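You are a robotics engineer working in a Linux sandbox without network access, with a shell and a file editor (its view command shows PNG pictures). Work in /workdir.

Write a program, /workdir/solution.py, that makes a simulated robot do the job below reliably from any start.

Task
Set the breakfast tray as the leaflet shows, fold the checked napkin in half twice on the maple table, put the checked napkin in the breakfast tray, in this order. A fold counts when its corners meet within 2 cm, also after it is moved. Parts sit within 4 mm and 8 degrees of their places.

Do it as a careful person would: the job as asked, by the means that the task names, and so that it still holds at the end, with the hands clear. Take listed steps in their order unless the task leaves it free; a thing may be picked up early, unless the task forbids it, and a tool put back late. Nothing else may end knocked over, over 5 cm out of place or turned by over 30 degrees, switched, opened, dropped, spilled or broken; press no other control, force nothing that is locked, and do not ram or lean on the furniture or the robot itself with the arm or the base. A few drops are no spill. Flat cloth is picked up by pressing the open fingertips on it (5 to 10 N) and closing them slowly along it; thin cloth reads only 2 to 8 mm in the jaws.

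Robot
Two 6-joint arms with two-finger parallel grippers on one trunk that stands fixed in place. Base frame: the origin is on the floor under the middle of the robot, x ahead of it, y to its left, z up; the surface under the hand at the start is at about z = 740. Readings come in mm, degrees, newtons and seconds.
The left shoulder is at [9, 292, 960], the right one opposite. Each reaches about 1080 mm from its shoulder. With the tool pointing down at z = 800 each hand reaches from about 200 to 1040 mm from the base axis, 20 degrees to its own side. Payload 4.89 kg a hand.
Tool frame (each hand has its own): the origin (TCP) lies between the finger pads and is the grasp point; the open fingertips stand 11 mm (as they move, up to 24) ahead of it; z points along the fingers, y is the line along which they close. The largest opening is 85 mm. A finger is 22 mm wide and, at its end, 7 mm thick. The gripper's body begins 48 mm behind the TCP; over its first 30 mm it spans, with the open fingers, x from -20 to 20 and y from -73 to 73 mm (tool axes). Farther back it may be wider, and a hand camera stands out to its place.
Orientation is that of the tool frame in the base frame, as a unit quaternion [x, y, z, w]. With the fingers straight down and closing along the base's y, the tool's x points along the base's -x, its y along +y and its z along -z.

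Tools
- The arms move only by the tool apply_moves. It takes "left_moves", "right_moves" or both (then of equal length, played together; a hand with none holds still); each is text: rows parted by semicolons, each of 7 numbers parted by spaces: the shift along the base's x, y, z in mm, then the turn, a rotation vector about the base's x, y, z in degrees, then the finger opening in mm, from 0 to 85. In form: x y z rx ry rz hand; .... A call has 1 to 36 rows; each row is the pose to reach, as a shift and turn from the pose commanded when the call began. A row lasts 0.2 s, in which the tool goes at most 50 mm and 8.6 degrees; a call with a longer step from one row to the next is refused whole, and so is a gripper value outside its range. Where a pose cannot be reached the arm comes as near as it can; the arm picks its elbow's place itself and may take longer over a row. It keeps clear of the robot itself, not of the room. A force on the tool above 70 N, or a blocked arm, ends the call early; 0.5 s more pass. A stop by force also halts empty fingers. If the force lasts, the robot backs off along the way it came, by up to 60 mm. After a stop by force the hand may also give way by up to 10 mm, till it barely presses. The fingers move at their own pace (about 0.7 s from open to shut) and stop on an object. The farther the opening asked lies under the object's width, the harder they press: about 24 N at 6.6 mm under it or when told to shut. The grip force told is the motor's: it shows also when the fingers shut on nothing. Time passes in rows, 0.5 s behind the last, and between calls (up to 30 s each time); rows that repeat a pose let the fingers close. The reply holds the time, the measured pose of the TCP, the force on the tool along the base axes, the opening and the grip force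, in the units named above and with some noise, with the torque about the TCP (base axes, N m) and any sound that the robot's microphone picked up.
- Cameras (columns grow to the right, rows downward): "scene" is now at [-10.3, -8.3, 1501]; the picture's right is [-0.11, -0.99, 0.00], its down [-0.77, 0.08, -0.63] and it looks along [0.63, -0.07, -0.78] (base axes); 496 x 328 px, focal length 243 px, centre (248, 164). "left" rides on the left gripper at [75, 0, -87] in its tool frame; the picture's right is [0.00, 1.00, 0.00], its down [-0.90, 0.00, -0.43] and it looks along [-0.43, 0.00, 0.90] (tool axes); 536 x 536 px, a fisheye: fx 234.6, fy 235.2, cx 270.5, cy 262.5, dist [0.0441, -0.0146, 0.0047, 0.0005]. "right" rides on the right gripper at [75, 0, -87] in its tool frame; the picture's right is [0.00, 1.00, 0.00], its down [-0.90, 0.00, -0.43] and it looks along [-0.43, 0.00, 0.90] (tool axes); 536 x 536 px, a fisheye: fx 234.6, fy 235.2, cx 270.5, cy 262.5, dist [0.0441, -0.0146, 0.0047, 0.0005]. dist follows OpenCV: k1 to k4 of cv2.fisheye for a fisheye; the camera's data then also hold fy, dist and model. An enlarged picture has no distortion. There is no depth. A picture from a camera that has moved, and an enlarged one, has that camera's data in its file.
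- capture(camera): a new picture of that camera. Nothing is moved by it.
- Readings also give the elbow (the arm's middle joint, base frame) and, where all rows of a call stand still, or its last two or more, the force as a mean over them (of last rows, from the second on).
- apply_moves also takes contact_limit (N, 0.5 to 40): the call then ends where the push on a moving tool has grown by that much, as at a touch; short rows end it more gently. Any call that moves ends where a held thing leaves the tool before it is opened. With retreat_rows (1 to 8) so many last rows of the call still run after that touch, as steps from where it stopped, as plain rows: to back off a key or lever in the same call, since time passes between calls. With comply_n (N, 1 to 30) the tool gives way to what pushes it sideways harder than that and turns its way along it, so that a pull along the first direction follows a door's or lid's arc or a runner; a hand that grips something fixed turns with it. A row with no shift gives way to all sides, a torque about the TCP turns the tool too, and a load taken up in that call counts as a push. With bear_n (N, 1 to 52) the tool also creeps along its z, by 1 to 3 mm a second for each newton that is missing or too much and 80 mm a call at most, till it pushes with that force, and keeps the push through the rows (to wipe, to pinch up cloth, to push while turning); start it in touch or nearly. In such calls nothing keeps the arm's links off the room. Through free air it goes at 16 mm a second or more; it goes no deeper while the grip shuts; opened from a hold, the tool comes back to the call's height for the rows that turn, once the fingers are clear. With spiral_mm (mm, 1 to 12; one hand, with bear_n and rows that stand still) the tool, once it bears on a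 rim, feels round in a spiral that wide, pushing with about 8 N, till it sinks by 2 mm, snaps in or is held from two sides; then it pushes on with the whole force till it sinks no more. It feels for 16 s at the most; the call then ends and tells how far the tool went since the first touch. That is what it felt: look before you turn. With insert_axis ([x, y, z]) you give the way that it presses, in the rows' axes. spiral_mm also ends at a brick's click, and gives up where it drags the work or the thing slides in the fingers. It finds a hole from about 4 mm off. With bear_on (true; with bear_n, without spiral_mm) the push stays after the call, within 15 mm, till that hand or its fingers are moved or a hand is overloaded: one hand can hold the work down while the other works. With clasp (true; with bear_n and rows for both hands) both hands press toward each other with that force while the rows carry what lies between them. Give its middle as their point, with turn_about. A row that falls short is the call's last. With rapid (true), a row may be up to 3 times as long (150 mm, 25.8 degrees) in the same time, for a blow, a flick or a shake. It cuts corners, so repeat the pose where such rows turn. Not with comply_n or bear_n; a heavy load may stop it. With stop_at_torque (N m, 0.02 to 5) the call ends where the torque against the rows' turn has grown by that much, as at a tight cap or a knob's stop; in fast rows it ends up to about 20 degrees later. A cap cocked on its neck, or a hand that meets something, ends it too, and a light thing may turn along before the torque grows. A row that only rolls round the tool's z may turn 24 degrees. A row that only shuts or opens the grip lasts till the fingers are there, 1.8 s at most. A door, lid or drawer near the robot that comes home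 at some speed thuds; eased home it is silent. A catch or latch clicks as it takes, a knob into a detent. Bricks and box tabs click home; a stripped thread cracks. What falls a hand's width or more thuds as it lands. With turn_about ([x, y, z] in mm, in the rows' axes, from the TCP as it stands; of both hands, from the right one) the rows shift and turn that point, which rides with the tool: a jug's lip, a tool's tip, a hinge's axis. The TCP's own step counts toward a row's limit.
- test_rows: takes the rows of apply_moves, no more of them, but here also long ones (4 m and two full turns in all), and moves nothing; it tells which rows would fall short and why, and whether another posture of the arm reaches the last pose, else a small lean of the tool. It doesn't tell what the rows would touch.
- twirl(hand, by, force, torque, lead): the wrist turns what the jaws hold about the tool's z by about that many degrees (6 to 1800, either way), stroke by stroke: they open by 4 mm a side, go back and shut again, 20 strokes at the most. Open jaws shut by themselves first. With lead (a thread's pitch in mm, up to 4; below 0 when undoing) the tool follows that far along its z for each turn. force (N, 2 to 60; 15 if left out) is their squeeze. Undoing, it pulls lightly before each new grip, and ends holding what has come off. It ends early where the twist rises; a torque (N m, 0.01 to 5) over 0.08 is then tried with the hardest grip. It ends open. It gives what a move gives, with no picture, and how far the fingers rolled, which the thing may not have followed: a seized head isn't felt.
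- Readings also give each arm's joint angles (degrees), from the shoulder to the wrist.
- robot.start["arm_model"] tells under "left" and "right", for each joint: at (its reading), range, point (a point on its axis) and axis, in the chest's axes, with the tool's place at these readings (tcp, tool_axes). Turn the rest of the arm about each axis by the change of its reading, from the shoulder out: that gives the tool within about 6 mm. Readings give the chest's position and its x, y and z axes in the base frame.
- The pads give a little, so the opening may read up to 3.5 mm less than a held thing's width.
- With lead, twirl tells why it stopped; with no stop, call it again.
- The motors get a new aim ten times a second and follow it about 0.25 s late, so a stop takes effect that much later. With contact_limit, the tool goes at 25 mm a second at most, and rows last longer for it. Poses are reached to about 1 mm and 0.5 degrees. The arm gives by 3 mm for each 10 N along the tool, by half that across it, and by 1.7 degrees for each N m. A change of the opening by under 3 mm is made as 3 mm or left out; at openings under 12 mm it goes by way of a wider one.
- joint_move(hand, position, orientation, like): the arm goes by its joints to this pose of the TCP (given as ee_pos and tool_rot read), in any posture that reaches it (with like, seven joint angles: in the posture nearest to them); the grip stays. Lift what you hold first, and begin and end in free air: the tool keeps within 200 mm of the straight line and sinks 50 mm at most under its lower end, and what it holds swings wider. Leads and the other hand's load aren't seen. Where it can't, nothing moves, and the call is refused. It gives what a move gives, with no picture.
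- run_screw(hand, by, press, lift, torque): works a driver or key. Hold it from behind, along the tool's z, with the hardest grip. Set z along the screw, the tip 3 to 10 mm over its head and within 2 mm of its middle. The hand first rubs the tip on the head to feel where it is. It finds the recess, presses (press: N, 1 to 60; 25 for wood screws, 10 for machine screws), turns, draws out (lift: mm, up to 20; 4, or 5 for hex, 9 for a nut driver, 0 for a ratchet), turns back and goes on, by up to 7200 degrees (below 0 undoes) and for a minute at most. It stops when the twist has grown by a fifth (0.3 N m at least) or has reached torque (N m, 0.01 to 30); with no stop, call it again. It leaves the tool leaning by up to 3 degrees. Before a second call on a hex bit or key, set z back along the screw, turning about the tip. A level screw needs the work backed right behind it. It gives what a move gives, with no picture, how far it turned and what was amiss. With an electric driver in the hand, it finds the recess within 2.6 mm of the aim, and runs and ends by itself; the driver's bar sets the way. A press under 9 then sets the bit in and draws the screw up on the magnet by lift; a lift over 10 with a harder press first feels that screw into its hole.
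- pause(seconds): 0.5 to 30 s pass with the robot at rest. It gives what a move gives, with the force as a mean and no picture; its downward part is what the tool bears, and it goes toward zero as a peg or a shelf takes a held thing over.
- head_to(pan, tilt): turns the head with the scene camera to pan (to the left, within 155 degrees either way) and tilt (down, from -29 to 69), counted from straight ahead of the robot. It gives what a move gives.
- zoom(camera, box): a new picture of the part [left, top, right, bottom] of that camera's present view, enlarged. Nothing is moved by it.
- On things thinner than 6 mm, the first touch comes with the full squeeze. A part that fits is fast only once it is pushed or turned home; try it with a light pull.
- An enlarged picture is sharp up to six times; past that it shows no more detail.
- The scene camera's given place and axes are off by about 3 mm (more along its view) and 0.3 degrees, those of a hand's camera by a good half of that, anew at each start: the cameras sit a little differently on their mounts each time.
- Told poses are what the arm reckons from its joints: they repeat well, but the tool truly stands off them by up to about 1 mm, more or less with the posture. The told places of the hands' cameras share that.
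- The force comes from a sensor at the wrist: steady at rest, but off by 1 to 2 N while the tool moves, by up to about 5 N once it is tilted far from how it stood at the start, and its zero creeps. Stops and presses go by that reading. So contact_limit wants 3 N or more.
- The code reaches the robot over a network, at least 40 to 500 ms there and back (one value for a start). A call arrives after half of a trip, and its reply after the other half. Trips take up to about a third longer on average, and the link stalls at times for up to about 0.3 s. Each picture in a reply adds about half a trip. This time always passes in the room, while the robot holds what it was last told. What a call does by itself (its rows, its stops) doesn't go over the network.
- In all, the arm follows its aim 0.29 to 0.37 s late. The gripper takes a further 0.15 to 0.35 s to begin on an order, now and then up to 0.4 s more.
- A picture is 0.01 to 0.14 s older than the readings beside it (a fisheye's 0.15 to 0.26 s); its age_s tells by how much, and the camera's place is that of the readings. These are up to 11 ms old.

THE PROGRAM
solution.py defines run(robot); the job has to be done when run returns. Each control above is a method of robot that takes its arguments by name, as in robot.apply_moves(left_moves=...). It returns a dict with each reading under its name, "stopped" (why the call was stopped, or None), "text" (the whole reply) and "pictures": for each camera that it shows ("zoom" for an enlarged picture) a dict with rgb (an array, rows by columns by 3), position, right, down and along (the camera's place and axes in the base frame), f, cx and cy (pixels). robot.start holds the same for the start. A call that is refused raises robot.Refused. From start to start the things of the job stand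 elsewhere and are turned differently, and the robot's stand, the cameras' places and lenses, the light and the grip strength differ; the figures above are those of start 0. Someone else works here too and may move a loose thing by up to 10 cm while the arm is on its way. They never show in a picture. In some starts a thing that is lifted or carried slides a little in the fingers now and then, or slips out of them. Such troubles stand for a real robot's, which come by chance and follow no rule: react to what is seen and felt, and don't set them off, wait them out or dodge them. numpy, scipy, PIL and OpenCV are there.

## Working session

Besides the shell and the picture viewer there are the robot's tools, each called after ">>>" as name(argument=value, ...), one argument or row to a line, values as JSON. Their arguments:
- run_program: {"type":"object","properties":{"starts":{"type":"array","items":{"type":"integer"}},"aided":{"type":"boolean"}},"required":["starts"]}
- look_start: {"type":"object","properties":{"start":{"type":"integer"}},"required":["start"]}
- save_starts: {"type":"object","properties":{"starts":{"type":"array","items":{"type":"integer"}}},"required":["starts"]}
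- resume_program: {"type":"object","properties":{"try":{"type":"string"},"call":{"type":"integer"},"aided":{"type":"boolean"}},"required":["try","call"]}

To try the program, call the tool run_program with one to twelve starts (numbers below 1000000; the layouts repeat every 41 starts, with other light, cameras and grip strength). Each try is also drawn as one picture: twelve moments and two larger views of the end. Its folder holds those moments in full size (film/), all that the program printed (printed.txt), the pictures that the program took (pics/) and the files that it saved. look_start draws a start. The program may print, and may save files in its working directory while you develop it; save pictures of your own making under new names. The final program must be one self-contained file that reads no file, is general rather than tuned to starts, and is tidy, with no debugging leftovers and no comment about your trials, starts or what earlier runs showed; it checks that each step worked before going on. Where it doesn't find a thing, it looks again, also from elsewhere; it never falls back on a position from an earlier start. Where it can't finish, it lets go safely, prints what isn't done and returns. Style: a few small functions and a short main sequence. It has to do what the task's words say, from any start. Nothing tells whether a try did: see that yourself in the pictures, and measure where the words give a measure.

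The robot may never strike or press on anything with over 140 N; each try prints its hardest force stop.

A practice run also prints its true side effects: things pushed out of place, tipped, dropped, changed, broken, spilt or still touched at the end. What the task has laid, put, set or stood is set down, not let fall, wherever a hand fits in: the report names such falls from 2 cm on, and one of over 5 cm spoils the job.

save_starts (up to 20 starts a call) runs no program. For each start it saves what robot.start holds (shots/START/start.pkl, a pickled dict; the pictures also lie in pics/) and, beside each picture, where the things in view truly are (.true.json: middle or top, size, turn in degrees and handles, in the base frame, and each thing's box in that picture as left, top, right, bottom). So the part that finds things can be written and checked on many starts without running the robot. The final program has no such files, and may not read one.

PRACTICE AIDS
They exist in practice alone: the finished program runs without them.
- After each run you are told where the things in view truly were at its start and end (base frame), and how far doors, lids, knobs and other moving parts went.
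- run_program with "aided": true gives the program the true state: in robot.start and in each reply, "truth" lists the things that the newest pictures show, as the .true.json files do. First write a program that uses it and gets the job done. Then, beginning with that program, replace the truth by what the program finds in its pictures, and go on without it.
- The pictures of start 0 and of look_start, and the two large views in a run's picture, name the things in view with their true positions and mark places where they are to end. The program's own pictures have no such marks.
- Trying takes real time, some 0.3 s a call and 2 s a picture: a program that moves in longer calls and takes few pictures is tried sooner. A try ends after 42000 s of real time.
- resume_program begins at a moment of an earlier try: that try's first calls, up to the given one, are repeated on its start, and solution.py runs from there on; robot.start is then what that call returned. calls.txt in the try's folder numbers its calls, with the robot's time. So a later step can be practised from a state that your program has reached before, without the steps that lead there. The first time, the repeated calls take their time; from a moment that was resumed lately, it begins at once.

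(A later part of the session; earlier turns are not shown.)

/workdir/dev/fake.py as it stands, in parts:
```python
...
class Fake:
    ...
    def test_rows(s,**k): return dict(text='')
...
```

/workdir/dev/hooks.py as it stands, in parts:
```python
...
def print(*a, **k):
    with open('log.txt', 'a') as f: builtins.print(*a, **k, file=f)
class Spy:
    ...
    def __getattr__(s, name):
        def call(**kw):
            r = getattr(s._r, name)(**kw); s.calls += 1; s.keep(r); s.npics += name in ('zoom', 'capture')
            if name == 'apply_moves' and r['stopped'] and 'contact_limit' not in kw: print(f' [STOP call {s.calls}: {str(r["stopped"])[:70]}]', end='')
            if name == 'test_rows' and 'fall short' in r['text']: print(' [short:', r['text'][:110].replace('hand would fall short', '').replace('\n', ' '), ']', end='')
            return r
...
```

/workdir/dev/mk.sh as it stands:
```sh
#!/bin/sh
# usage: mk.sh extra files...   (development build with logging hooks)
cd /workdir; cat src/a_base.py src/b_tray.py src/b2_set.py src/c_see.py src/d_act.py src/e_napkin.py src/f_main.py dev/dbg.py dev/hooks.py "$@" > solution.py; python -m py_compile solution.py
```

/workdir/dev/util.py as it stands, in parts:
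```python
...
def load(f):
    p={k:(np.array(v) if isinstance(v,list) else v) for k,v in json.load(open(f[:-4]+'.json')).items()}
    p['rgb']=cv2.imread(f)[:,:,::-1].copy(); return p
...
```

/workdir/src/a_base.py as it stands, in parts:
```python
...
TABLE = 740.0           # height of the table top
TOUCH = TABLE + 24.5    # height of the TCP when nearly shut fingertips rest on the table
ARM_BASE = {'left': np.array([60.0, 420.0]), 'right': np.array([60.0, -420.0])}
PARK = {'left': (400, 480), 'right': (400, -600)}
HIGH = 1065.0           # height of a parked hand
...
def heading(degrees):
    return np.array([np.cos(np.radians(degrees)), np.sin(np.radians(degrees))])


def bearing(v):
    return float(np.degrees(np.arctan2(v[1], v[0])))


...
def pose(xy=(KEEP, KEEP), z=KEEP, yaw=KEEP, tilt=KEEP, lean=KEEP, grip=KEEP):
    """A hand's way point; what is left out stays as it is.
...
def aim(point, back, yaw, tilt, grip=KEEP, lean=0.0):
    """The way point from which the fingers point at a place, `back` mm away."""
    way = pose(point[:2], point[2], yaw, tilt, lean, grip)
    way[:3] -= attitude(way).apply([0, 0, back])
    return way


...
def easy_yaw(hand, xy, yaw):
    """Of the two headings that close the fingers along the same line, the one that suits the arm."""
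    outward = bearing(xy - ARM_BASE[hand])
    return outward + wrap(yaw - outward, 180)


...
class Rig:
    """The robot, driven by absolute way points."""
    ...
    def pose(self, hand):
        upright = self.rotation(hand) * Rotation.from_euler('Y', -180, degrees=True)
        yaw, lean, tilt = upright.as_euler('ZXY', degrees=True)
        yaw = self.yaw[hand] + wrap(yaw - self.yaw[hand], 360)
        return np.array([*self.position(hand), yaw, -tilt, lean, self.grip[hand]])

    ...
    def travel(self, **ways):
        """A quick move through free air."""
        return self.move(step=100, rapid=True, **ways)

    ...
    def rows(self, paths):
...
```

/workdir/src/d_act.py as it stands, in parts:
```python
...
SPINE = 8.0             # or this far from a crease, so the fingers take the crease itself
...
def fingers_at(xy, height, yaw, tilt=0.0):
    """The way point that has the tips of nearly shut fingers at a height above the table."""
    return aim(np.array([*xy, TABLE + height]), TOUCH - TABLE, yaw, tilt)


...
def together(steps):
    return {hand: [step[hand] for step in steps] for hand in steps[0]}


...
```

View /workdir/view/a.png

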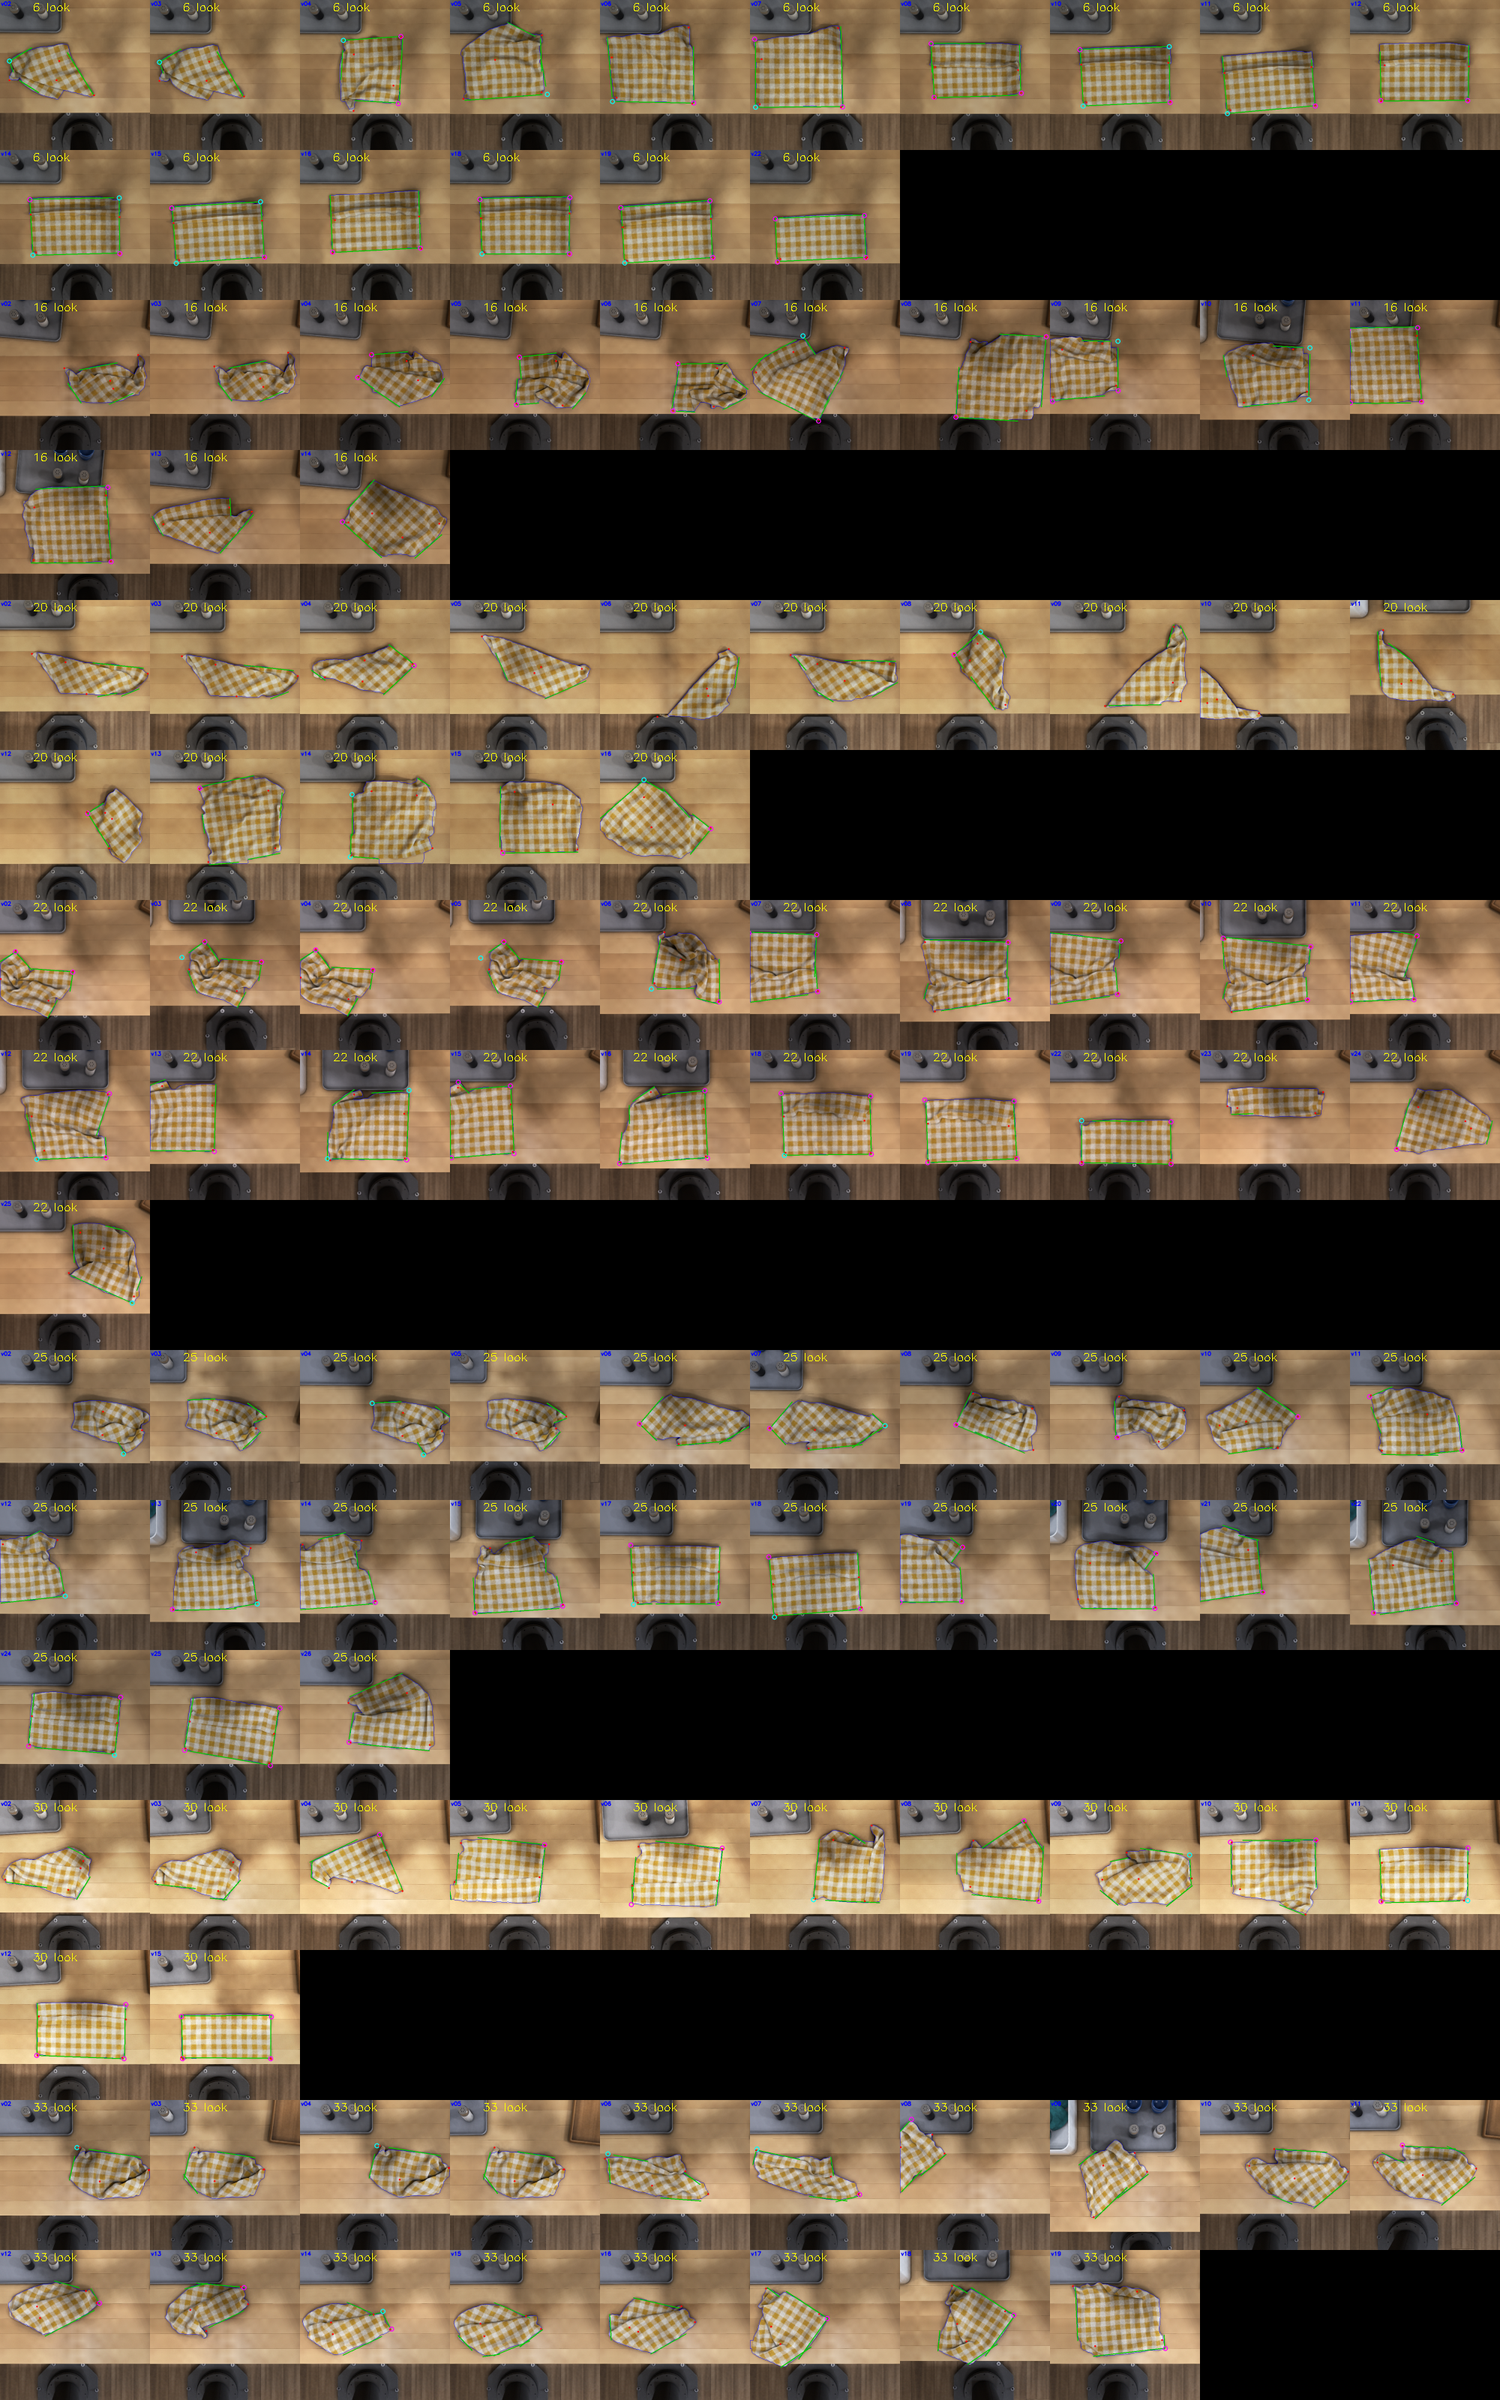

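```bash
cd /workdir; cat dev/cache_views.py dev/e18.py; sed -n 1,110p src/b_tray.py; ls shots/0 shots/0/pics; python - <<'E'
import json
t=json.load(open('/workdir/shots/0/pics/000_scene.true.json'))
for x in (t if isinstance(t,list) else t.get('things',t)): print({k:v for k,v in x.items() if k not in('box',)})
E
```

```text
"""rebuild the Cloth of every look of some runs -> /tmp/views_NO.pkl (pictures, centre, half, truth)"""
import sys; sys.path.insert(0,'dev'); sys.path.insert(0,'.')
from util import *; import solution as S
def looks(no):
    for d in runs(no):
        if not os.path.exists(d+'/log.pkl'): continue
        P=pics(d); LL=logged(d); off=[l['offset'] for l in LL if 'offset' in l]
        for l in LL:
            if l['tag'] not in ('look','check'): continue
            k=P.index(l['file']); q=l['pose']['right']; half=(q[2]-740)/1.9
            if abs(q[0]-50)<0: continue
            yield d,l,[load(f) for f in P[k-3:k+1]],q[:2]-(50,0),round(half)
def run(robot):
    rig = Rig(robot); edge = 322 if rig.position('left')[0] else 372
    rig.travel(**abreast(np.array([480., -50]), 263, 300))
    for edge in (322, 372):
      for span in (110, 135, 150):
        for side in (1, -1):
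            for flip in (1, -1):
                final = 85 * side * flip; depth = edge + 60 + span / 2; start, end = np.array([depth, side * 250.]), np.array([depth, side * -170.]); middle = np.array([480., -50])
                steps = [abreast(middle, span, 300)] + [abreast(middle + k * (start - middle), span, 350, k * final) for k in (0.2, 0.4, 0.6, 0.8, 1)] + [abreast(start + k * (end - start), span, 350 - 340 * k, final) for k in (.2, .4, .6, .8, 1)]
                t = robot.test_rows(**rig.rows(together(steps)))['text']
                print(edge, span, side, final, t[:330].replace('\n', ' ') if 'fall short' in t else 'ok')


# ---------------------------------------------------------------- seeing the table, the trays and the parts

FLOOR = TABLE + 4.5     # floor of either tray
BLOCK = TABLE + 17      # top of the block with the holes
HOLES = ((-88.3, 21), (-22.5, 21), (37.9, 16), (93.4, 16))    # place along the row, radius
ROW = 120.9             # distance of the row from the tray's middle
EGG_RADII = (21.1, 24.7, 31.3)      # across, to the blunt end, to the point
EGG_SEAT = 25.0         # height of an egg's foot above that of its cup


@dataclass
class Tray:
    centre: np.ndarray
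    yaw: float
    size: tuple = (250, 330)

    def at(self, along, across):
        return self.centre + along * heading(self.yaw) + across * heading(self.yaw + 90)

    @property
    def middle(self):
        """The middle of the free floor beside the block."""
        return self.at(0, -39)

    def hole(self, k):
        return self.at(HOLES[k][0], ROW)

    def depth(self, xy):
        """How far a place lies inside the outline; below 0 outside."""
        offset = np.asarray(xy) - self.centre
        return np.minimum(self.size[0] / 2 - np.abs(offset @ heading(self.yaw)),
                          self.size[1] / 2 - np.abs(offset @ heading(self.yaw + 90)))


@dataclass
class Bench:
    front: np.ndarray   # middle of the table's front edge
    tray: Tray
    side: Tray
    seats: dict = field(default_factory=dict)   # where the part in each hole was last seen

    def note_seat(self, k, foot):
        self.seats[k] = foot
        self.tray.centre += (foot[:2] - self.tray.hole(k)) / 2

    @property
    def lane(self):
        """The place on the front edge behind which the napkin is folded."""
        return np.array([self.front[0], max(self.front[1] + 45, -60)])

    def ground(self, xy):
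        return FLOOR if max(self.tray.depth(xy), self.side.depth(xy)) > 0 else TABLE

    def free(self, xy, closing):
        """Whether both fingertips of a pinch come down on the table or on a tray's floor, clear of the rest."""
        tips = xy + np.outer((-24, 24), closing)
        depths = [tray.depth(tips) for tray in (self.tray, self.side)]
        return (tips[:, 0].min() > self.front[0] + 5 and all(d.max() < -16 or d.min() > 26 for d in depths)
                and min(dist(xy, self.tray.hole(k)) for k in range(4)) > 100)


@dataclass
class Kind:
    """A round part. It is gripped `waist` above its foot, `ahead` in front of the TCP."""
    name: str
    profile: tuple      # heights and radii of what shows
    width: float
    waist: float
    ahead: float
    clear: float        # least score of a sighting

    @property
    def height(self):
        return self.profile[-1][0]


CUP = Kind('egg cup', ((0, 19.5), (21, 19.5), (22, 22), (43.5, 24.5)), 49, 43, 0, 0.4)
EGG = Kind('egg', ((18, 20), (24, 21), (34, 20), (42, 17.3), (49, 12.8), (54, 6.3), (55.5, 1)), 41, 24.2, 15, 0.17)
SALT = Kind('salt shaker', ((0, 14.5), (56.5, 14.5)), 30, 44, 0, 0.06)
PEPPER = Kind('pepper shaker', SALT.profile, 30, 44, 0, 0.06)


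def cells(top, radius):
    steps = np.arange(-int(radius / top.scale), int(radius / top.scale) + 1) * top.scale
    return np.dstack(np.meshgrid(steps, steps, indexing='ij'))


def contrast(image, depth, band):
    """How much higher an image is just inside a shape than just outside; `depth` is 0 on its outline."""
    weight = depth * np.exp(-(depth / band) ** 2 / 2)
    weight /= np.where(weight > 0, weight[weight > 0].sum(), -weight[weight < 0].sum())
    return cv2.filter2D(np.asarray(image, np.float32), -1, weight.astype(np.float32))


def peaks(top, score, centre, radius, least):
    """The places near a centre where a score has a high point above `least`, the highest first."""
    high = np.argwhere((score == ndimage.maximum_filter(score, int(25 / top.scale))) & (score > least) & top.seen)
    found = []
    for cell in sorted(high, key=lambda cell: -score[tuple(cell)]):
        if dist(top.world(cell), centre[:2]) < radius:
            patch = cv2.getRectSubPix(np.asarray(score, np.float32), (5, 5), tuple(map(float, cell[::-1])))
            patch = cv2.resize(patch, (25, 25), interpolation=cv2.INTER_CUBIC)
            found.append(top.world(cell + (np.array(np.unravel_index(patch.argmax(), patch.shape)) - 12) / 5))
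    return found


def see_rectangle(top, image, size, least):
    """The tray of a size inside whose outline an image is higher than outside."""
shots/0:
pics
start.pkl

shots/0/pics:
000_left.json
000_left.png
000_left.true.json
000_right.json
000_right.png
000_right.true.json
000_scene.json
000_scene.png
000_scene.true.json
{'name': 'breakfast tray', 'centre': [704.0, -436.0, 751.0], 'size': [250.0, 330.0, 22.0], 'yaw': -14.0, 'tilt': 0, 'foot_top_z': [740.0, 762.0]}
{'name': 'egg cup', 'centre': [717.0, 141.0, 766.0], 'size': [49.0, 49.0, 44.0], 'yaw': -87.0, 'tilt': 0, 'foot_top_z': [744.0, 788.0]}
{'name': 'boiled egg', 'centre': [826.0, 148.0, 772.0], 'size': [42.0, 40.0, 56.0], 'yaw': -87.0, 'tilt': 3, 'foot_top_z': [743.0, 801.0]}
{'name': 'egg cup', 'centre': [720.0, 61.0, 766.0], 'size': [49.0, 49.0, 44.0], 'yaw': -87.0, 'tilt': 0, 'foot_top_z': [744.0, 788.0]}
{'name': 'boiled egg', 'centre': [830.0, 68.0, 772.0], 'size': [42.0, 40.0, 56.0], 'yaw': -87.0, 'tilt': 3, 'foot_top_z': [743.0, 801.0]}
{'name': 'small salt shaker', 'centre': [635.0, 58.0, 772.0], 'size': [30.0, 30.0, 57.0], 'yaw': -87.0, 'tilt': 0, 'foot_top_z': [744.0, 801.0]}
{'name': 'small pepper shaker', 'centre': [632.0, 137.0, 772.0], 'size': [30.0, 30.0, 57.0], 'yaw': -87.0, 'tilt': 0, 'foot_top_z': [744.0, 801.0]}
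{'name': 'checked napkin', 'centre': [800.0, -199.0, 763.0], 'corners': [[756.0, -267.0, 741.0], [856.0, -261.0, 741.0], [850.0, -143.0, 749.0], [730.0, -129.0, 750.0]], 'top_z': 806.0, 'own_corners': [[850.0, -143.0, 749.0], [838.0, -255.0, 741.0], [856.0, -261.0, 741.0], [728.0, -199.0, 741.0]], 'lies_open': 0.2}
{'name': 'maple table', 'top': [722.0, -90.0, 740.0], 'size': [1280.0, 780.0], 'yaw': -90.0}
{'name': 'breakfast tray', 'top': [694.0, -474.0, 745.0], 'size': [236.0, 238.0], 'yaw': -14.0}
{'name': 'grey side tray', 'centre': [737.0, 142.0, 749.0], 'size': [280.0, 330.0, 18.0], 'yaw': -87.0, 'tilt': 0, 'foot_top_z': [740.0, 758.0]}
```

```bash
cd /workdir; python - <<'E'
import json,glob,numpy as np,cv2
im=np.full((5*250,8*250,3),255,np.uint8)
for s in range(40):
    T={}
    for f in glob.glob(f'shots/{s}/pics/*.true.json'):
        t=json.load(open(f)); t=t if isinstance(t,list) else t['things']
        for x in t: T[(x['name'],'top' in x, round(x.get('centre',x.get('top'))[1]/20))]=x
    tb=[x for k,x in T.items() if k[0]=='maple table'][0]; edge=tb['top'][0]-400
    o=np.array([s%8*250,s//8*250])
    def px(p): return tuple((o+np.array([125-(p[1]+50)/5,240-(p[0]-edge)/4])).astype(int).tolist())
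    cv2.line(im,px((edge,tb['top'][1]-640)),px((edge,tb['top'][1]+640)),(0,0,0),1)
    for k,x in T.items():
        if 'centre' in x and 'size' in x:
            c=np.array(x['centre'][:2]); a=np.radians(x['yaw']); u=np.array([np.cos(a),np.sin(a)]); v=np.array([-u[1],u[0]])
            P=[px(c+u*i*x['size'][0]/2+v*j*x['size'][1]/2) for i,j in((1,1),(1,-1),(-1,-1),(-1,1))]
            cv2.polylines(im,[np.array(P)],True,(200,0,0) if 'breakfast' in k[0] else (90,90,90),1)
    for y in(-118,-265): cv2.line(im,px((edge,y)),px((edge+330,y)),(0,160,0),1)
    cv2.putText(im,f"{s} e{edge:.0f} y{tb['top'][1]:.0f}",tuple((o+[5,15]).tolist()),0,.45,(0,0,0),1)
cv2.imwrite('view/a.png',im[:,:,::-1])
E
```

```text
(no output)
```

View /workdir/view/a.png

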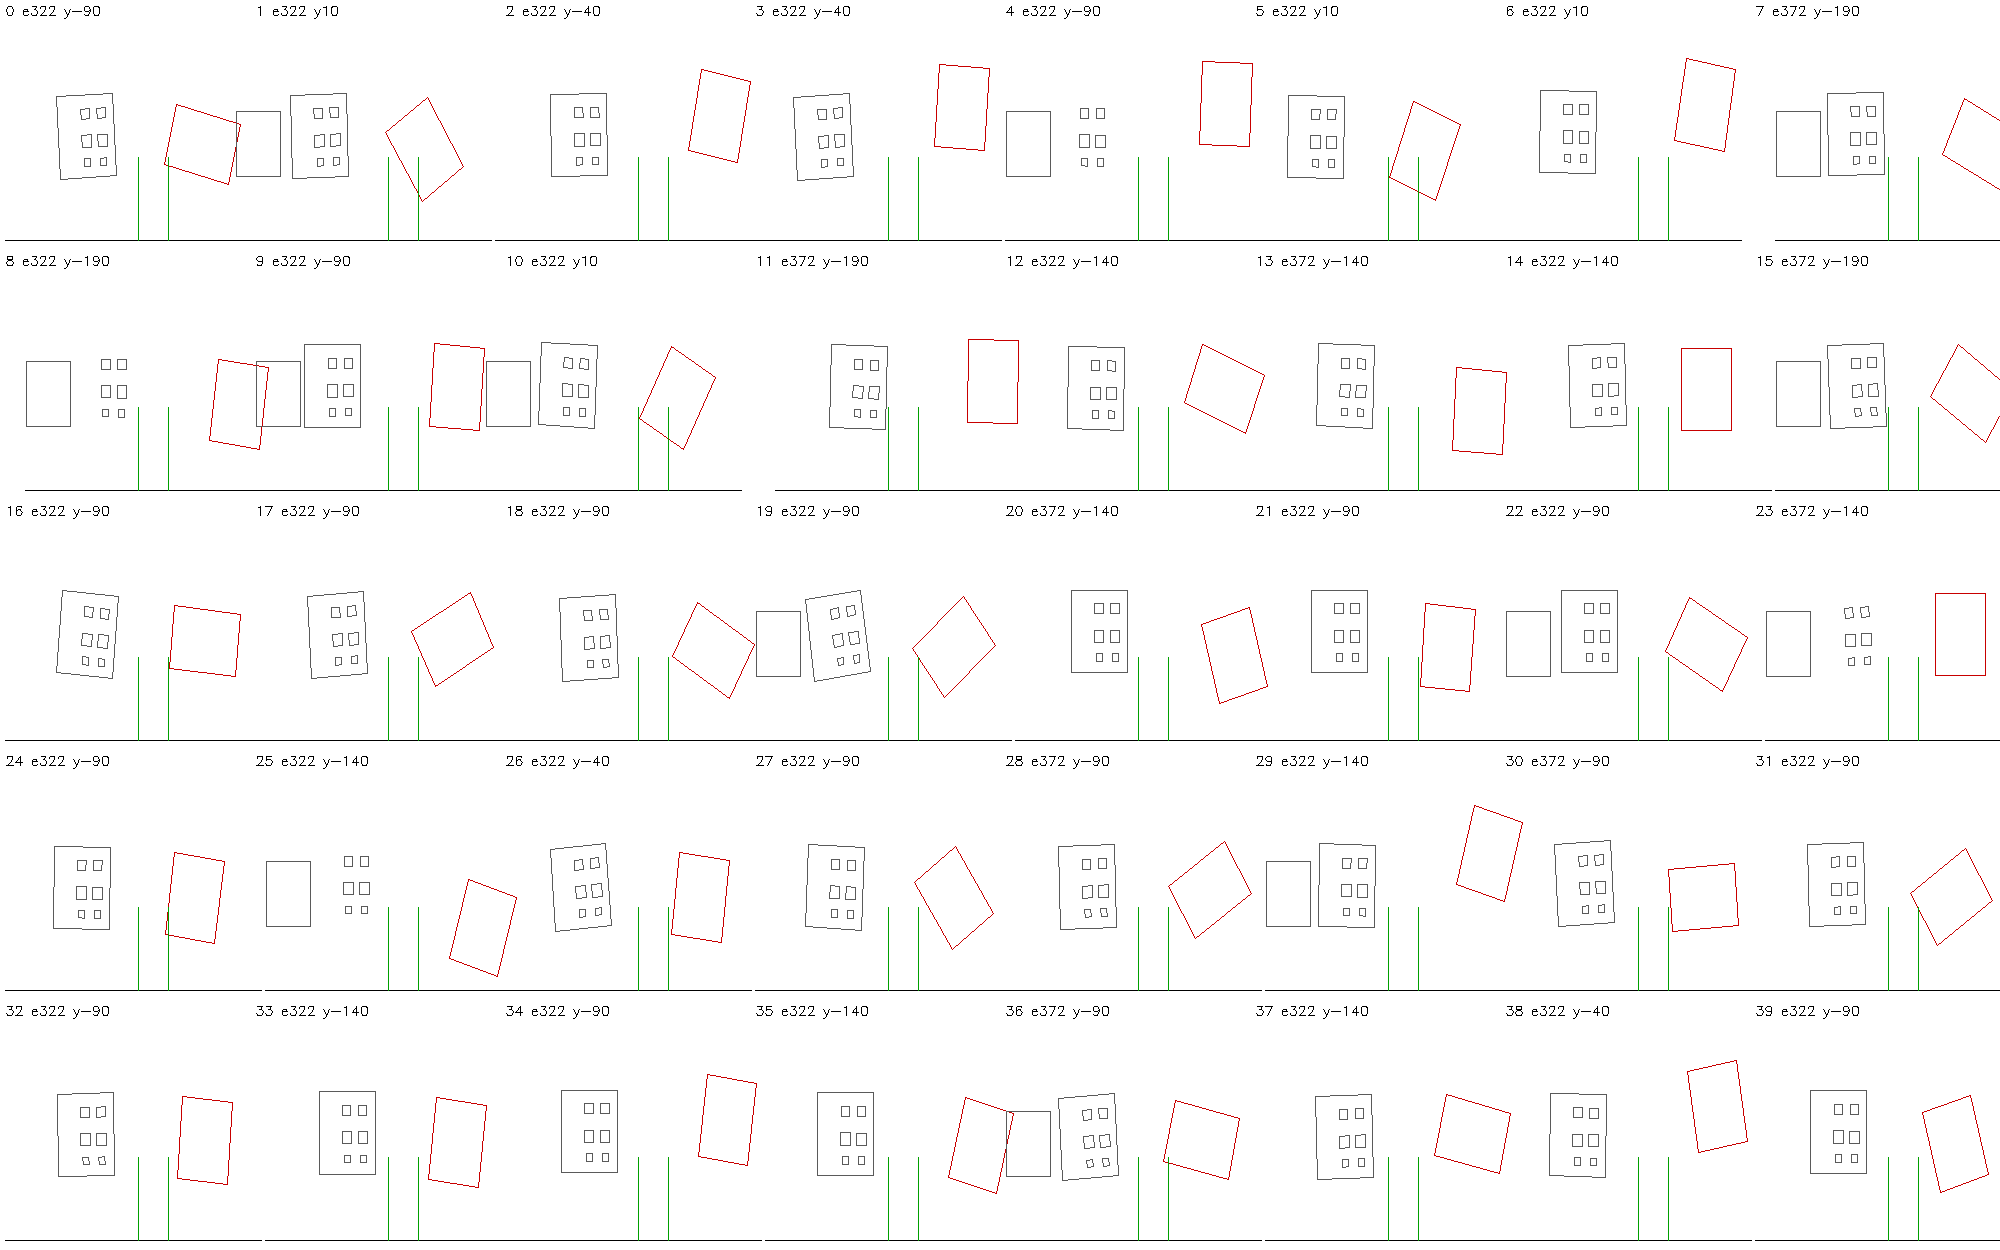

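```bash
cd /workdir; cat > dev/e20.py <<'E'
def run(robot):
    rig = Rig(robot); width = 146
    def stance(middle, height, lean=0, tilt=25):
        side = np.array([0, 1.]); left = middle + (width / 2 - 15) * side
        return {'left': aim(np.array([*left, TABLE + height]), TOUCH - TABLE, -90, tilt, lean=lean), 'right': fingers_at(middle - (width / 2 - SPINE) * side, height, 90)}
    def ok(**w):
        t = robot.test_rows(**rig.rows(w))['text']
        return 'ok' if 'fall short' not in t else t[:200].replace('\n', ' ')
    rig.travel(**stance(np.array([560., -115]), 300))
    for y in (-15, -115, -215):
        for x in (390, 440, 490, 540):
            for lean in (45, 35):
                m = np.array([x, y * 1.])
                steps = [stance(m + (190, 0), 200), stance(m + (190, 0), 105), stance(m + (100, 0), 95, lean * .3), stance(m + (40, 0), 55, lean * .7), stance(m, 10, lean), stance(m + (-35, 0), 40, lean)]
                print(y, x, lean, ok(**together(steps)))
    rig.travel(left=pose(PARK['left'], HIGH, 0, 0, 0), right=pose((600, -400), HIGH, 0, 0, 0))
    for c in ((694, -474), (600, -330), (850, -550), (620, -650), (900, -400)):
        for a in range(-180, 180, 45):
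            c = np.array(c, float); out = bearing(c - ARM_BASE['right']); back = heading(out + a); yaw = easy_yaw('right', c, bearing(back) + 90); s = np.sign(back @ heading(yaw + 90))
            r = [ok(right=[pose(c, 1000, yaw, 0, 0), aim(np.array([*(c - 70 * back), 755]), 24.5, yaw, 0, lean=s * lean)]) for lean in (40, 25)]
            print('tray', c, a, round(yaw - out), [t[:130] for t in r])
E
sh dev/mk.sh dev/e20.py
```

```text
(no output)
```

>>> run_program(
  starts=[0],
  aided=true,
)

```text
start 0: the program ran to its end; ended at 13 s after 106 calls; force stops 0; side effects: none; picture: runs/026_start0/film.png
truly, at the start (base frame, mm): breakfast tray middle [704.0, -436.0, 751.0], turned -14.0 degrees; egg cup middle [717.0, 141.0, 766.0], turned -87.0 degrees; boiled egg middle [826.0, 148.0, 772.0], turned -87.0 degrees; egg cup middle [720.0, 61.0, 766.0], turned -87.0 degrees; boiled egg middle [830.0, 68.0, 772.0], turned -87.0 degrees; small salt shaker middle [635.0, 58.0, 772.0], turned -87.0 degrees; small pepper shaker middle [632.0, 137.0, 772.0], turned -87.0 degrees; checked napkin middle [800.0, -199.0, 763.0], its own corners [[850.0, -143.0, 749.0], [838.0, -255.0, 741.0], [856.0, -261.0, 741.0], [728.0, -199.0, 741.0]], 20% lying open; maple table top [722.0, -90.0, 740.0], turned -90.0 degrees; breakfast tray top [694.0, -474.0, 745.0], turned -14.0 degrees; grey side tray middle [737.0, 142.0, 749.0], turned -87.0 degrees
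truly, at the end (base frame, mm): breakfast tray middle [704.0, -436.0, 751.0], turned -14.0 degrees; egg cup middle [717.0, 141.0, 766.0], turned -87.0 degrees; boiled egg middle [826.0, 148.0, 772.0], turned -87.0 degrees; egg cup middle [720.0, 61.0, 766.0], turned -87.0 degrees; boiled egg middle [830.0, 68.0, 772.0], turned -87.0 degrees; small salt shaker middle [635.0, 58.0, 772.0], turned -87.0 degrees; small pepper shaker middle [632.0, 137.0, 772.0], turned -87.0 degrees; checked napkin middle [800.0, -199.0, 763.0], its own corners [[850.0, -143.0, 749.0], [838.0, -255.0, 741.0], [856.0, -261.0, 741.0], [728.0, -199.0, 741.0]], 20% lying open; maple table top [722.0, -90.0, 740.0], turned -90.0 degrees; breakfast tray top [694.0, -474.0, 745.0], turned -14.0 degrees; teal t-shirt middle [705.0, 450.0, 777.0], its own corners (two of the hem, then the upper outer ends) [[623.0, 440.0, 746.0], [693.0, 454.0, 745.0], [752.0, 352.0, 745.0], [647.0, 524.0, 745.0]], the middle of its top edge [794.0, 424.0, 746.0], 20% lying open; small white wash tub middle [707.0, 435.0, 782.0], turned -90.0 degrees
```

```bash
cd /workdir; cut -c1-260 runs/026_start0/log.txt | sed 's/hand would fall short//g' | cut -c1-170
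```

```text
-15 390 45 left : row 5 (row 5: the arm would meet the robot's body; short by 12.0 mm and 3.0 degrees; another posture of the arm reaches the last pose)
-15 390 35 ok
-15 440 45 ok
-15 440 35 ok
-15 490 45 ok
-15 490 35 ok
-15 540 45 ok
-15 540 35 ok
-115 390 45 left : row 5 (row 5: the arm would meet the robot's body; short by 10.0 mm and 2.0 degrees; another posture of the arm reaches the last pose)
-115 390 35 ok
-115 440 45 ok
-115 440 35 ok
-115 490 45 ok
-115 490 35 ok
-115 540 45 ok
-115 540 35 ok
-215 390 45 left : row 5 (row 5: the arm would meet the robot's body; short by 7.0 mm and 1.0 degrees; another posture of the arm reaches the last pose)
-215 390 35 ok
-215 440 45 ok
-215 440 35 ok
-215 490 45 ok
-215 490 35 ok
-215 540 45 ok
-215 540 35 ok
tray [ 694. -474.] -180 -90 ['ok', 'ok']
tray [ 694. -474.] -135 -45 ['ok', 'ok']
tray [ 694. -474.] -90 0 ['ok', 'ok']
tray [ 694. -474.] -45 45 ['ok', 'ok']
tray [ 694. -474.] 0 -90 ['ok', 'ok']
tray [ 694. -474.] 45 -45 ['ok', 'ok']
tray [ 694. -474.] 90 0 ['ok', 'ok']
tray [ 694. -474.] 135 45 ['ok', 'ok']
tray [ 600. -330.] -180 -90 ['ok', 'ok']
tray [ 600. -330.] -135 -45 ['ok', 'ok']
tray [ 600. -330.] -90 0 ['ok', 'ok']
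tray [ 600. -330.] -45 45 ['ok', 'ok']
tray [ 600. -330.] 0 -90 ['ok', 'ok']
tray [ 600. -330.] 45 -45 ['ok', 'ok']
tray [ 600. -330.] 90 0 ['ok', 'ok']
tray [ 600. -330.] 135 45 ['ok', 'ok']
tray [ 850. -550.] -180 -90 ['right : row 2 (row 2: joint 3 at its end (1 is at the shoulder); short by 150.0 mm and 28.0 degrees; no clear', 'right : row 2 (row 2: joint
tray [ 850. -550.] -135 -45 ['right : row 2 (row 2: joint 3 at its end (1 is at the shoulder); short by 103.0 mm and 18.0 degrees; no clear', 'right : row 2 (row 2: joint
tray [ 850. -550.] -90 0 ['ok', 'ok']
tray [ 850. -550.] -45 45 ['ok', 'ok']
tray [ 850. -550.] 0 -90 ['ok', 'ok']
tray [ 850. -550.] 45 -45 ['ok', 'ok']
tray [ 850. -550.] 90 0 ['ok', 'ok']
tray [ 850. -550.] 135 45 ['right : row 2 (row 2: joint 3 at its end (1 is at the shoulder); short by 106.0 mm and 18.0 degrees; no clear', 'right : row 2 (row 2: joint 3
tray [ 620. -650.] -180 -90 ['ok', 'ok']
tray [ 620. -650.] -135 -45 ['ok', 'ok']
tray [ 620. -650.] -90 0 ['ok', 'ok']
tray [ 620. -650.] -45 45 ['ok', 'ok']
tray [ 620. -650.] 0 -90 ['ok', 'ok']
tray [ 620. -650.] 45 -45 ['ok', 'ok']
tray [ 620. -650.] 90 0 ['ok', 'ok']
tray [ 620. -650.] 135 45 ['ok', 'ok']
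tray [ 900. -400.] -180 90 ['right : row 2 (row 2: joint 3 at its end (1 is at the shoulder); short by 194.0 mm and 36.0 degrees; no clear', 'right : row 2 (row 2: joint 
tray [ 900. -400.] -135 -45 ['right : row 2 (row 2: joint 3 at its end (1 is at the shoulder); short by 168.0 mm and 29.0 degrees; no clear', 'right : row 2 (row 2: joint
tray [ 900. -400.] -90 0 ['ok', 'ok']
tray [ 900. -400.] -45 45 ['ok', 'ok']
tray [ 900. -400.] 0 -90 ['ok', 'ok']
tray [ 900. -400.] 45 -45 ['ok', 'ok']
tray [ 900. -400.] 90 0 ['ok', 'ok']
tray [ 900. -400.] 135 45 ['right : row 2 (row 2: joint 3 at its end (1 is at the shoulder); short by 169.0 mm and 29.0 degrees; no clear', 'right : row 2 (row 2: joint 3
```

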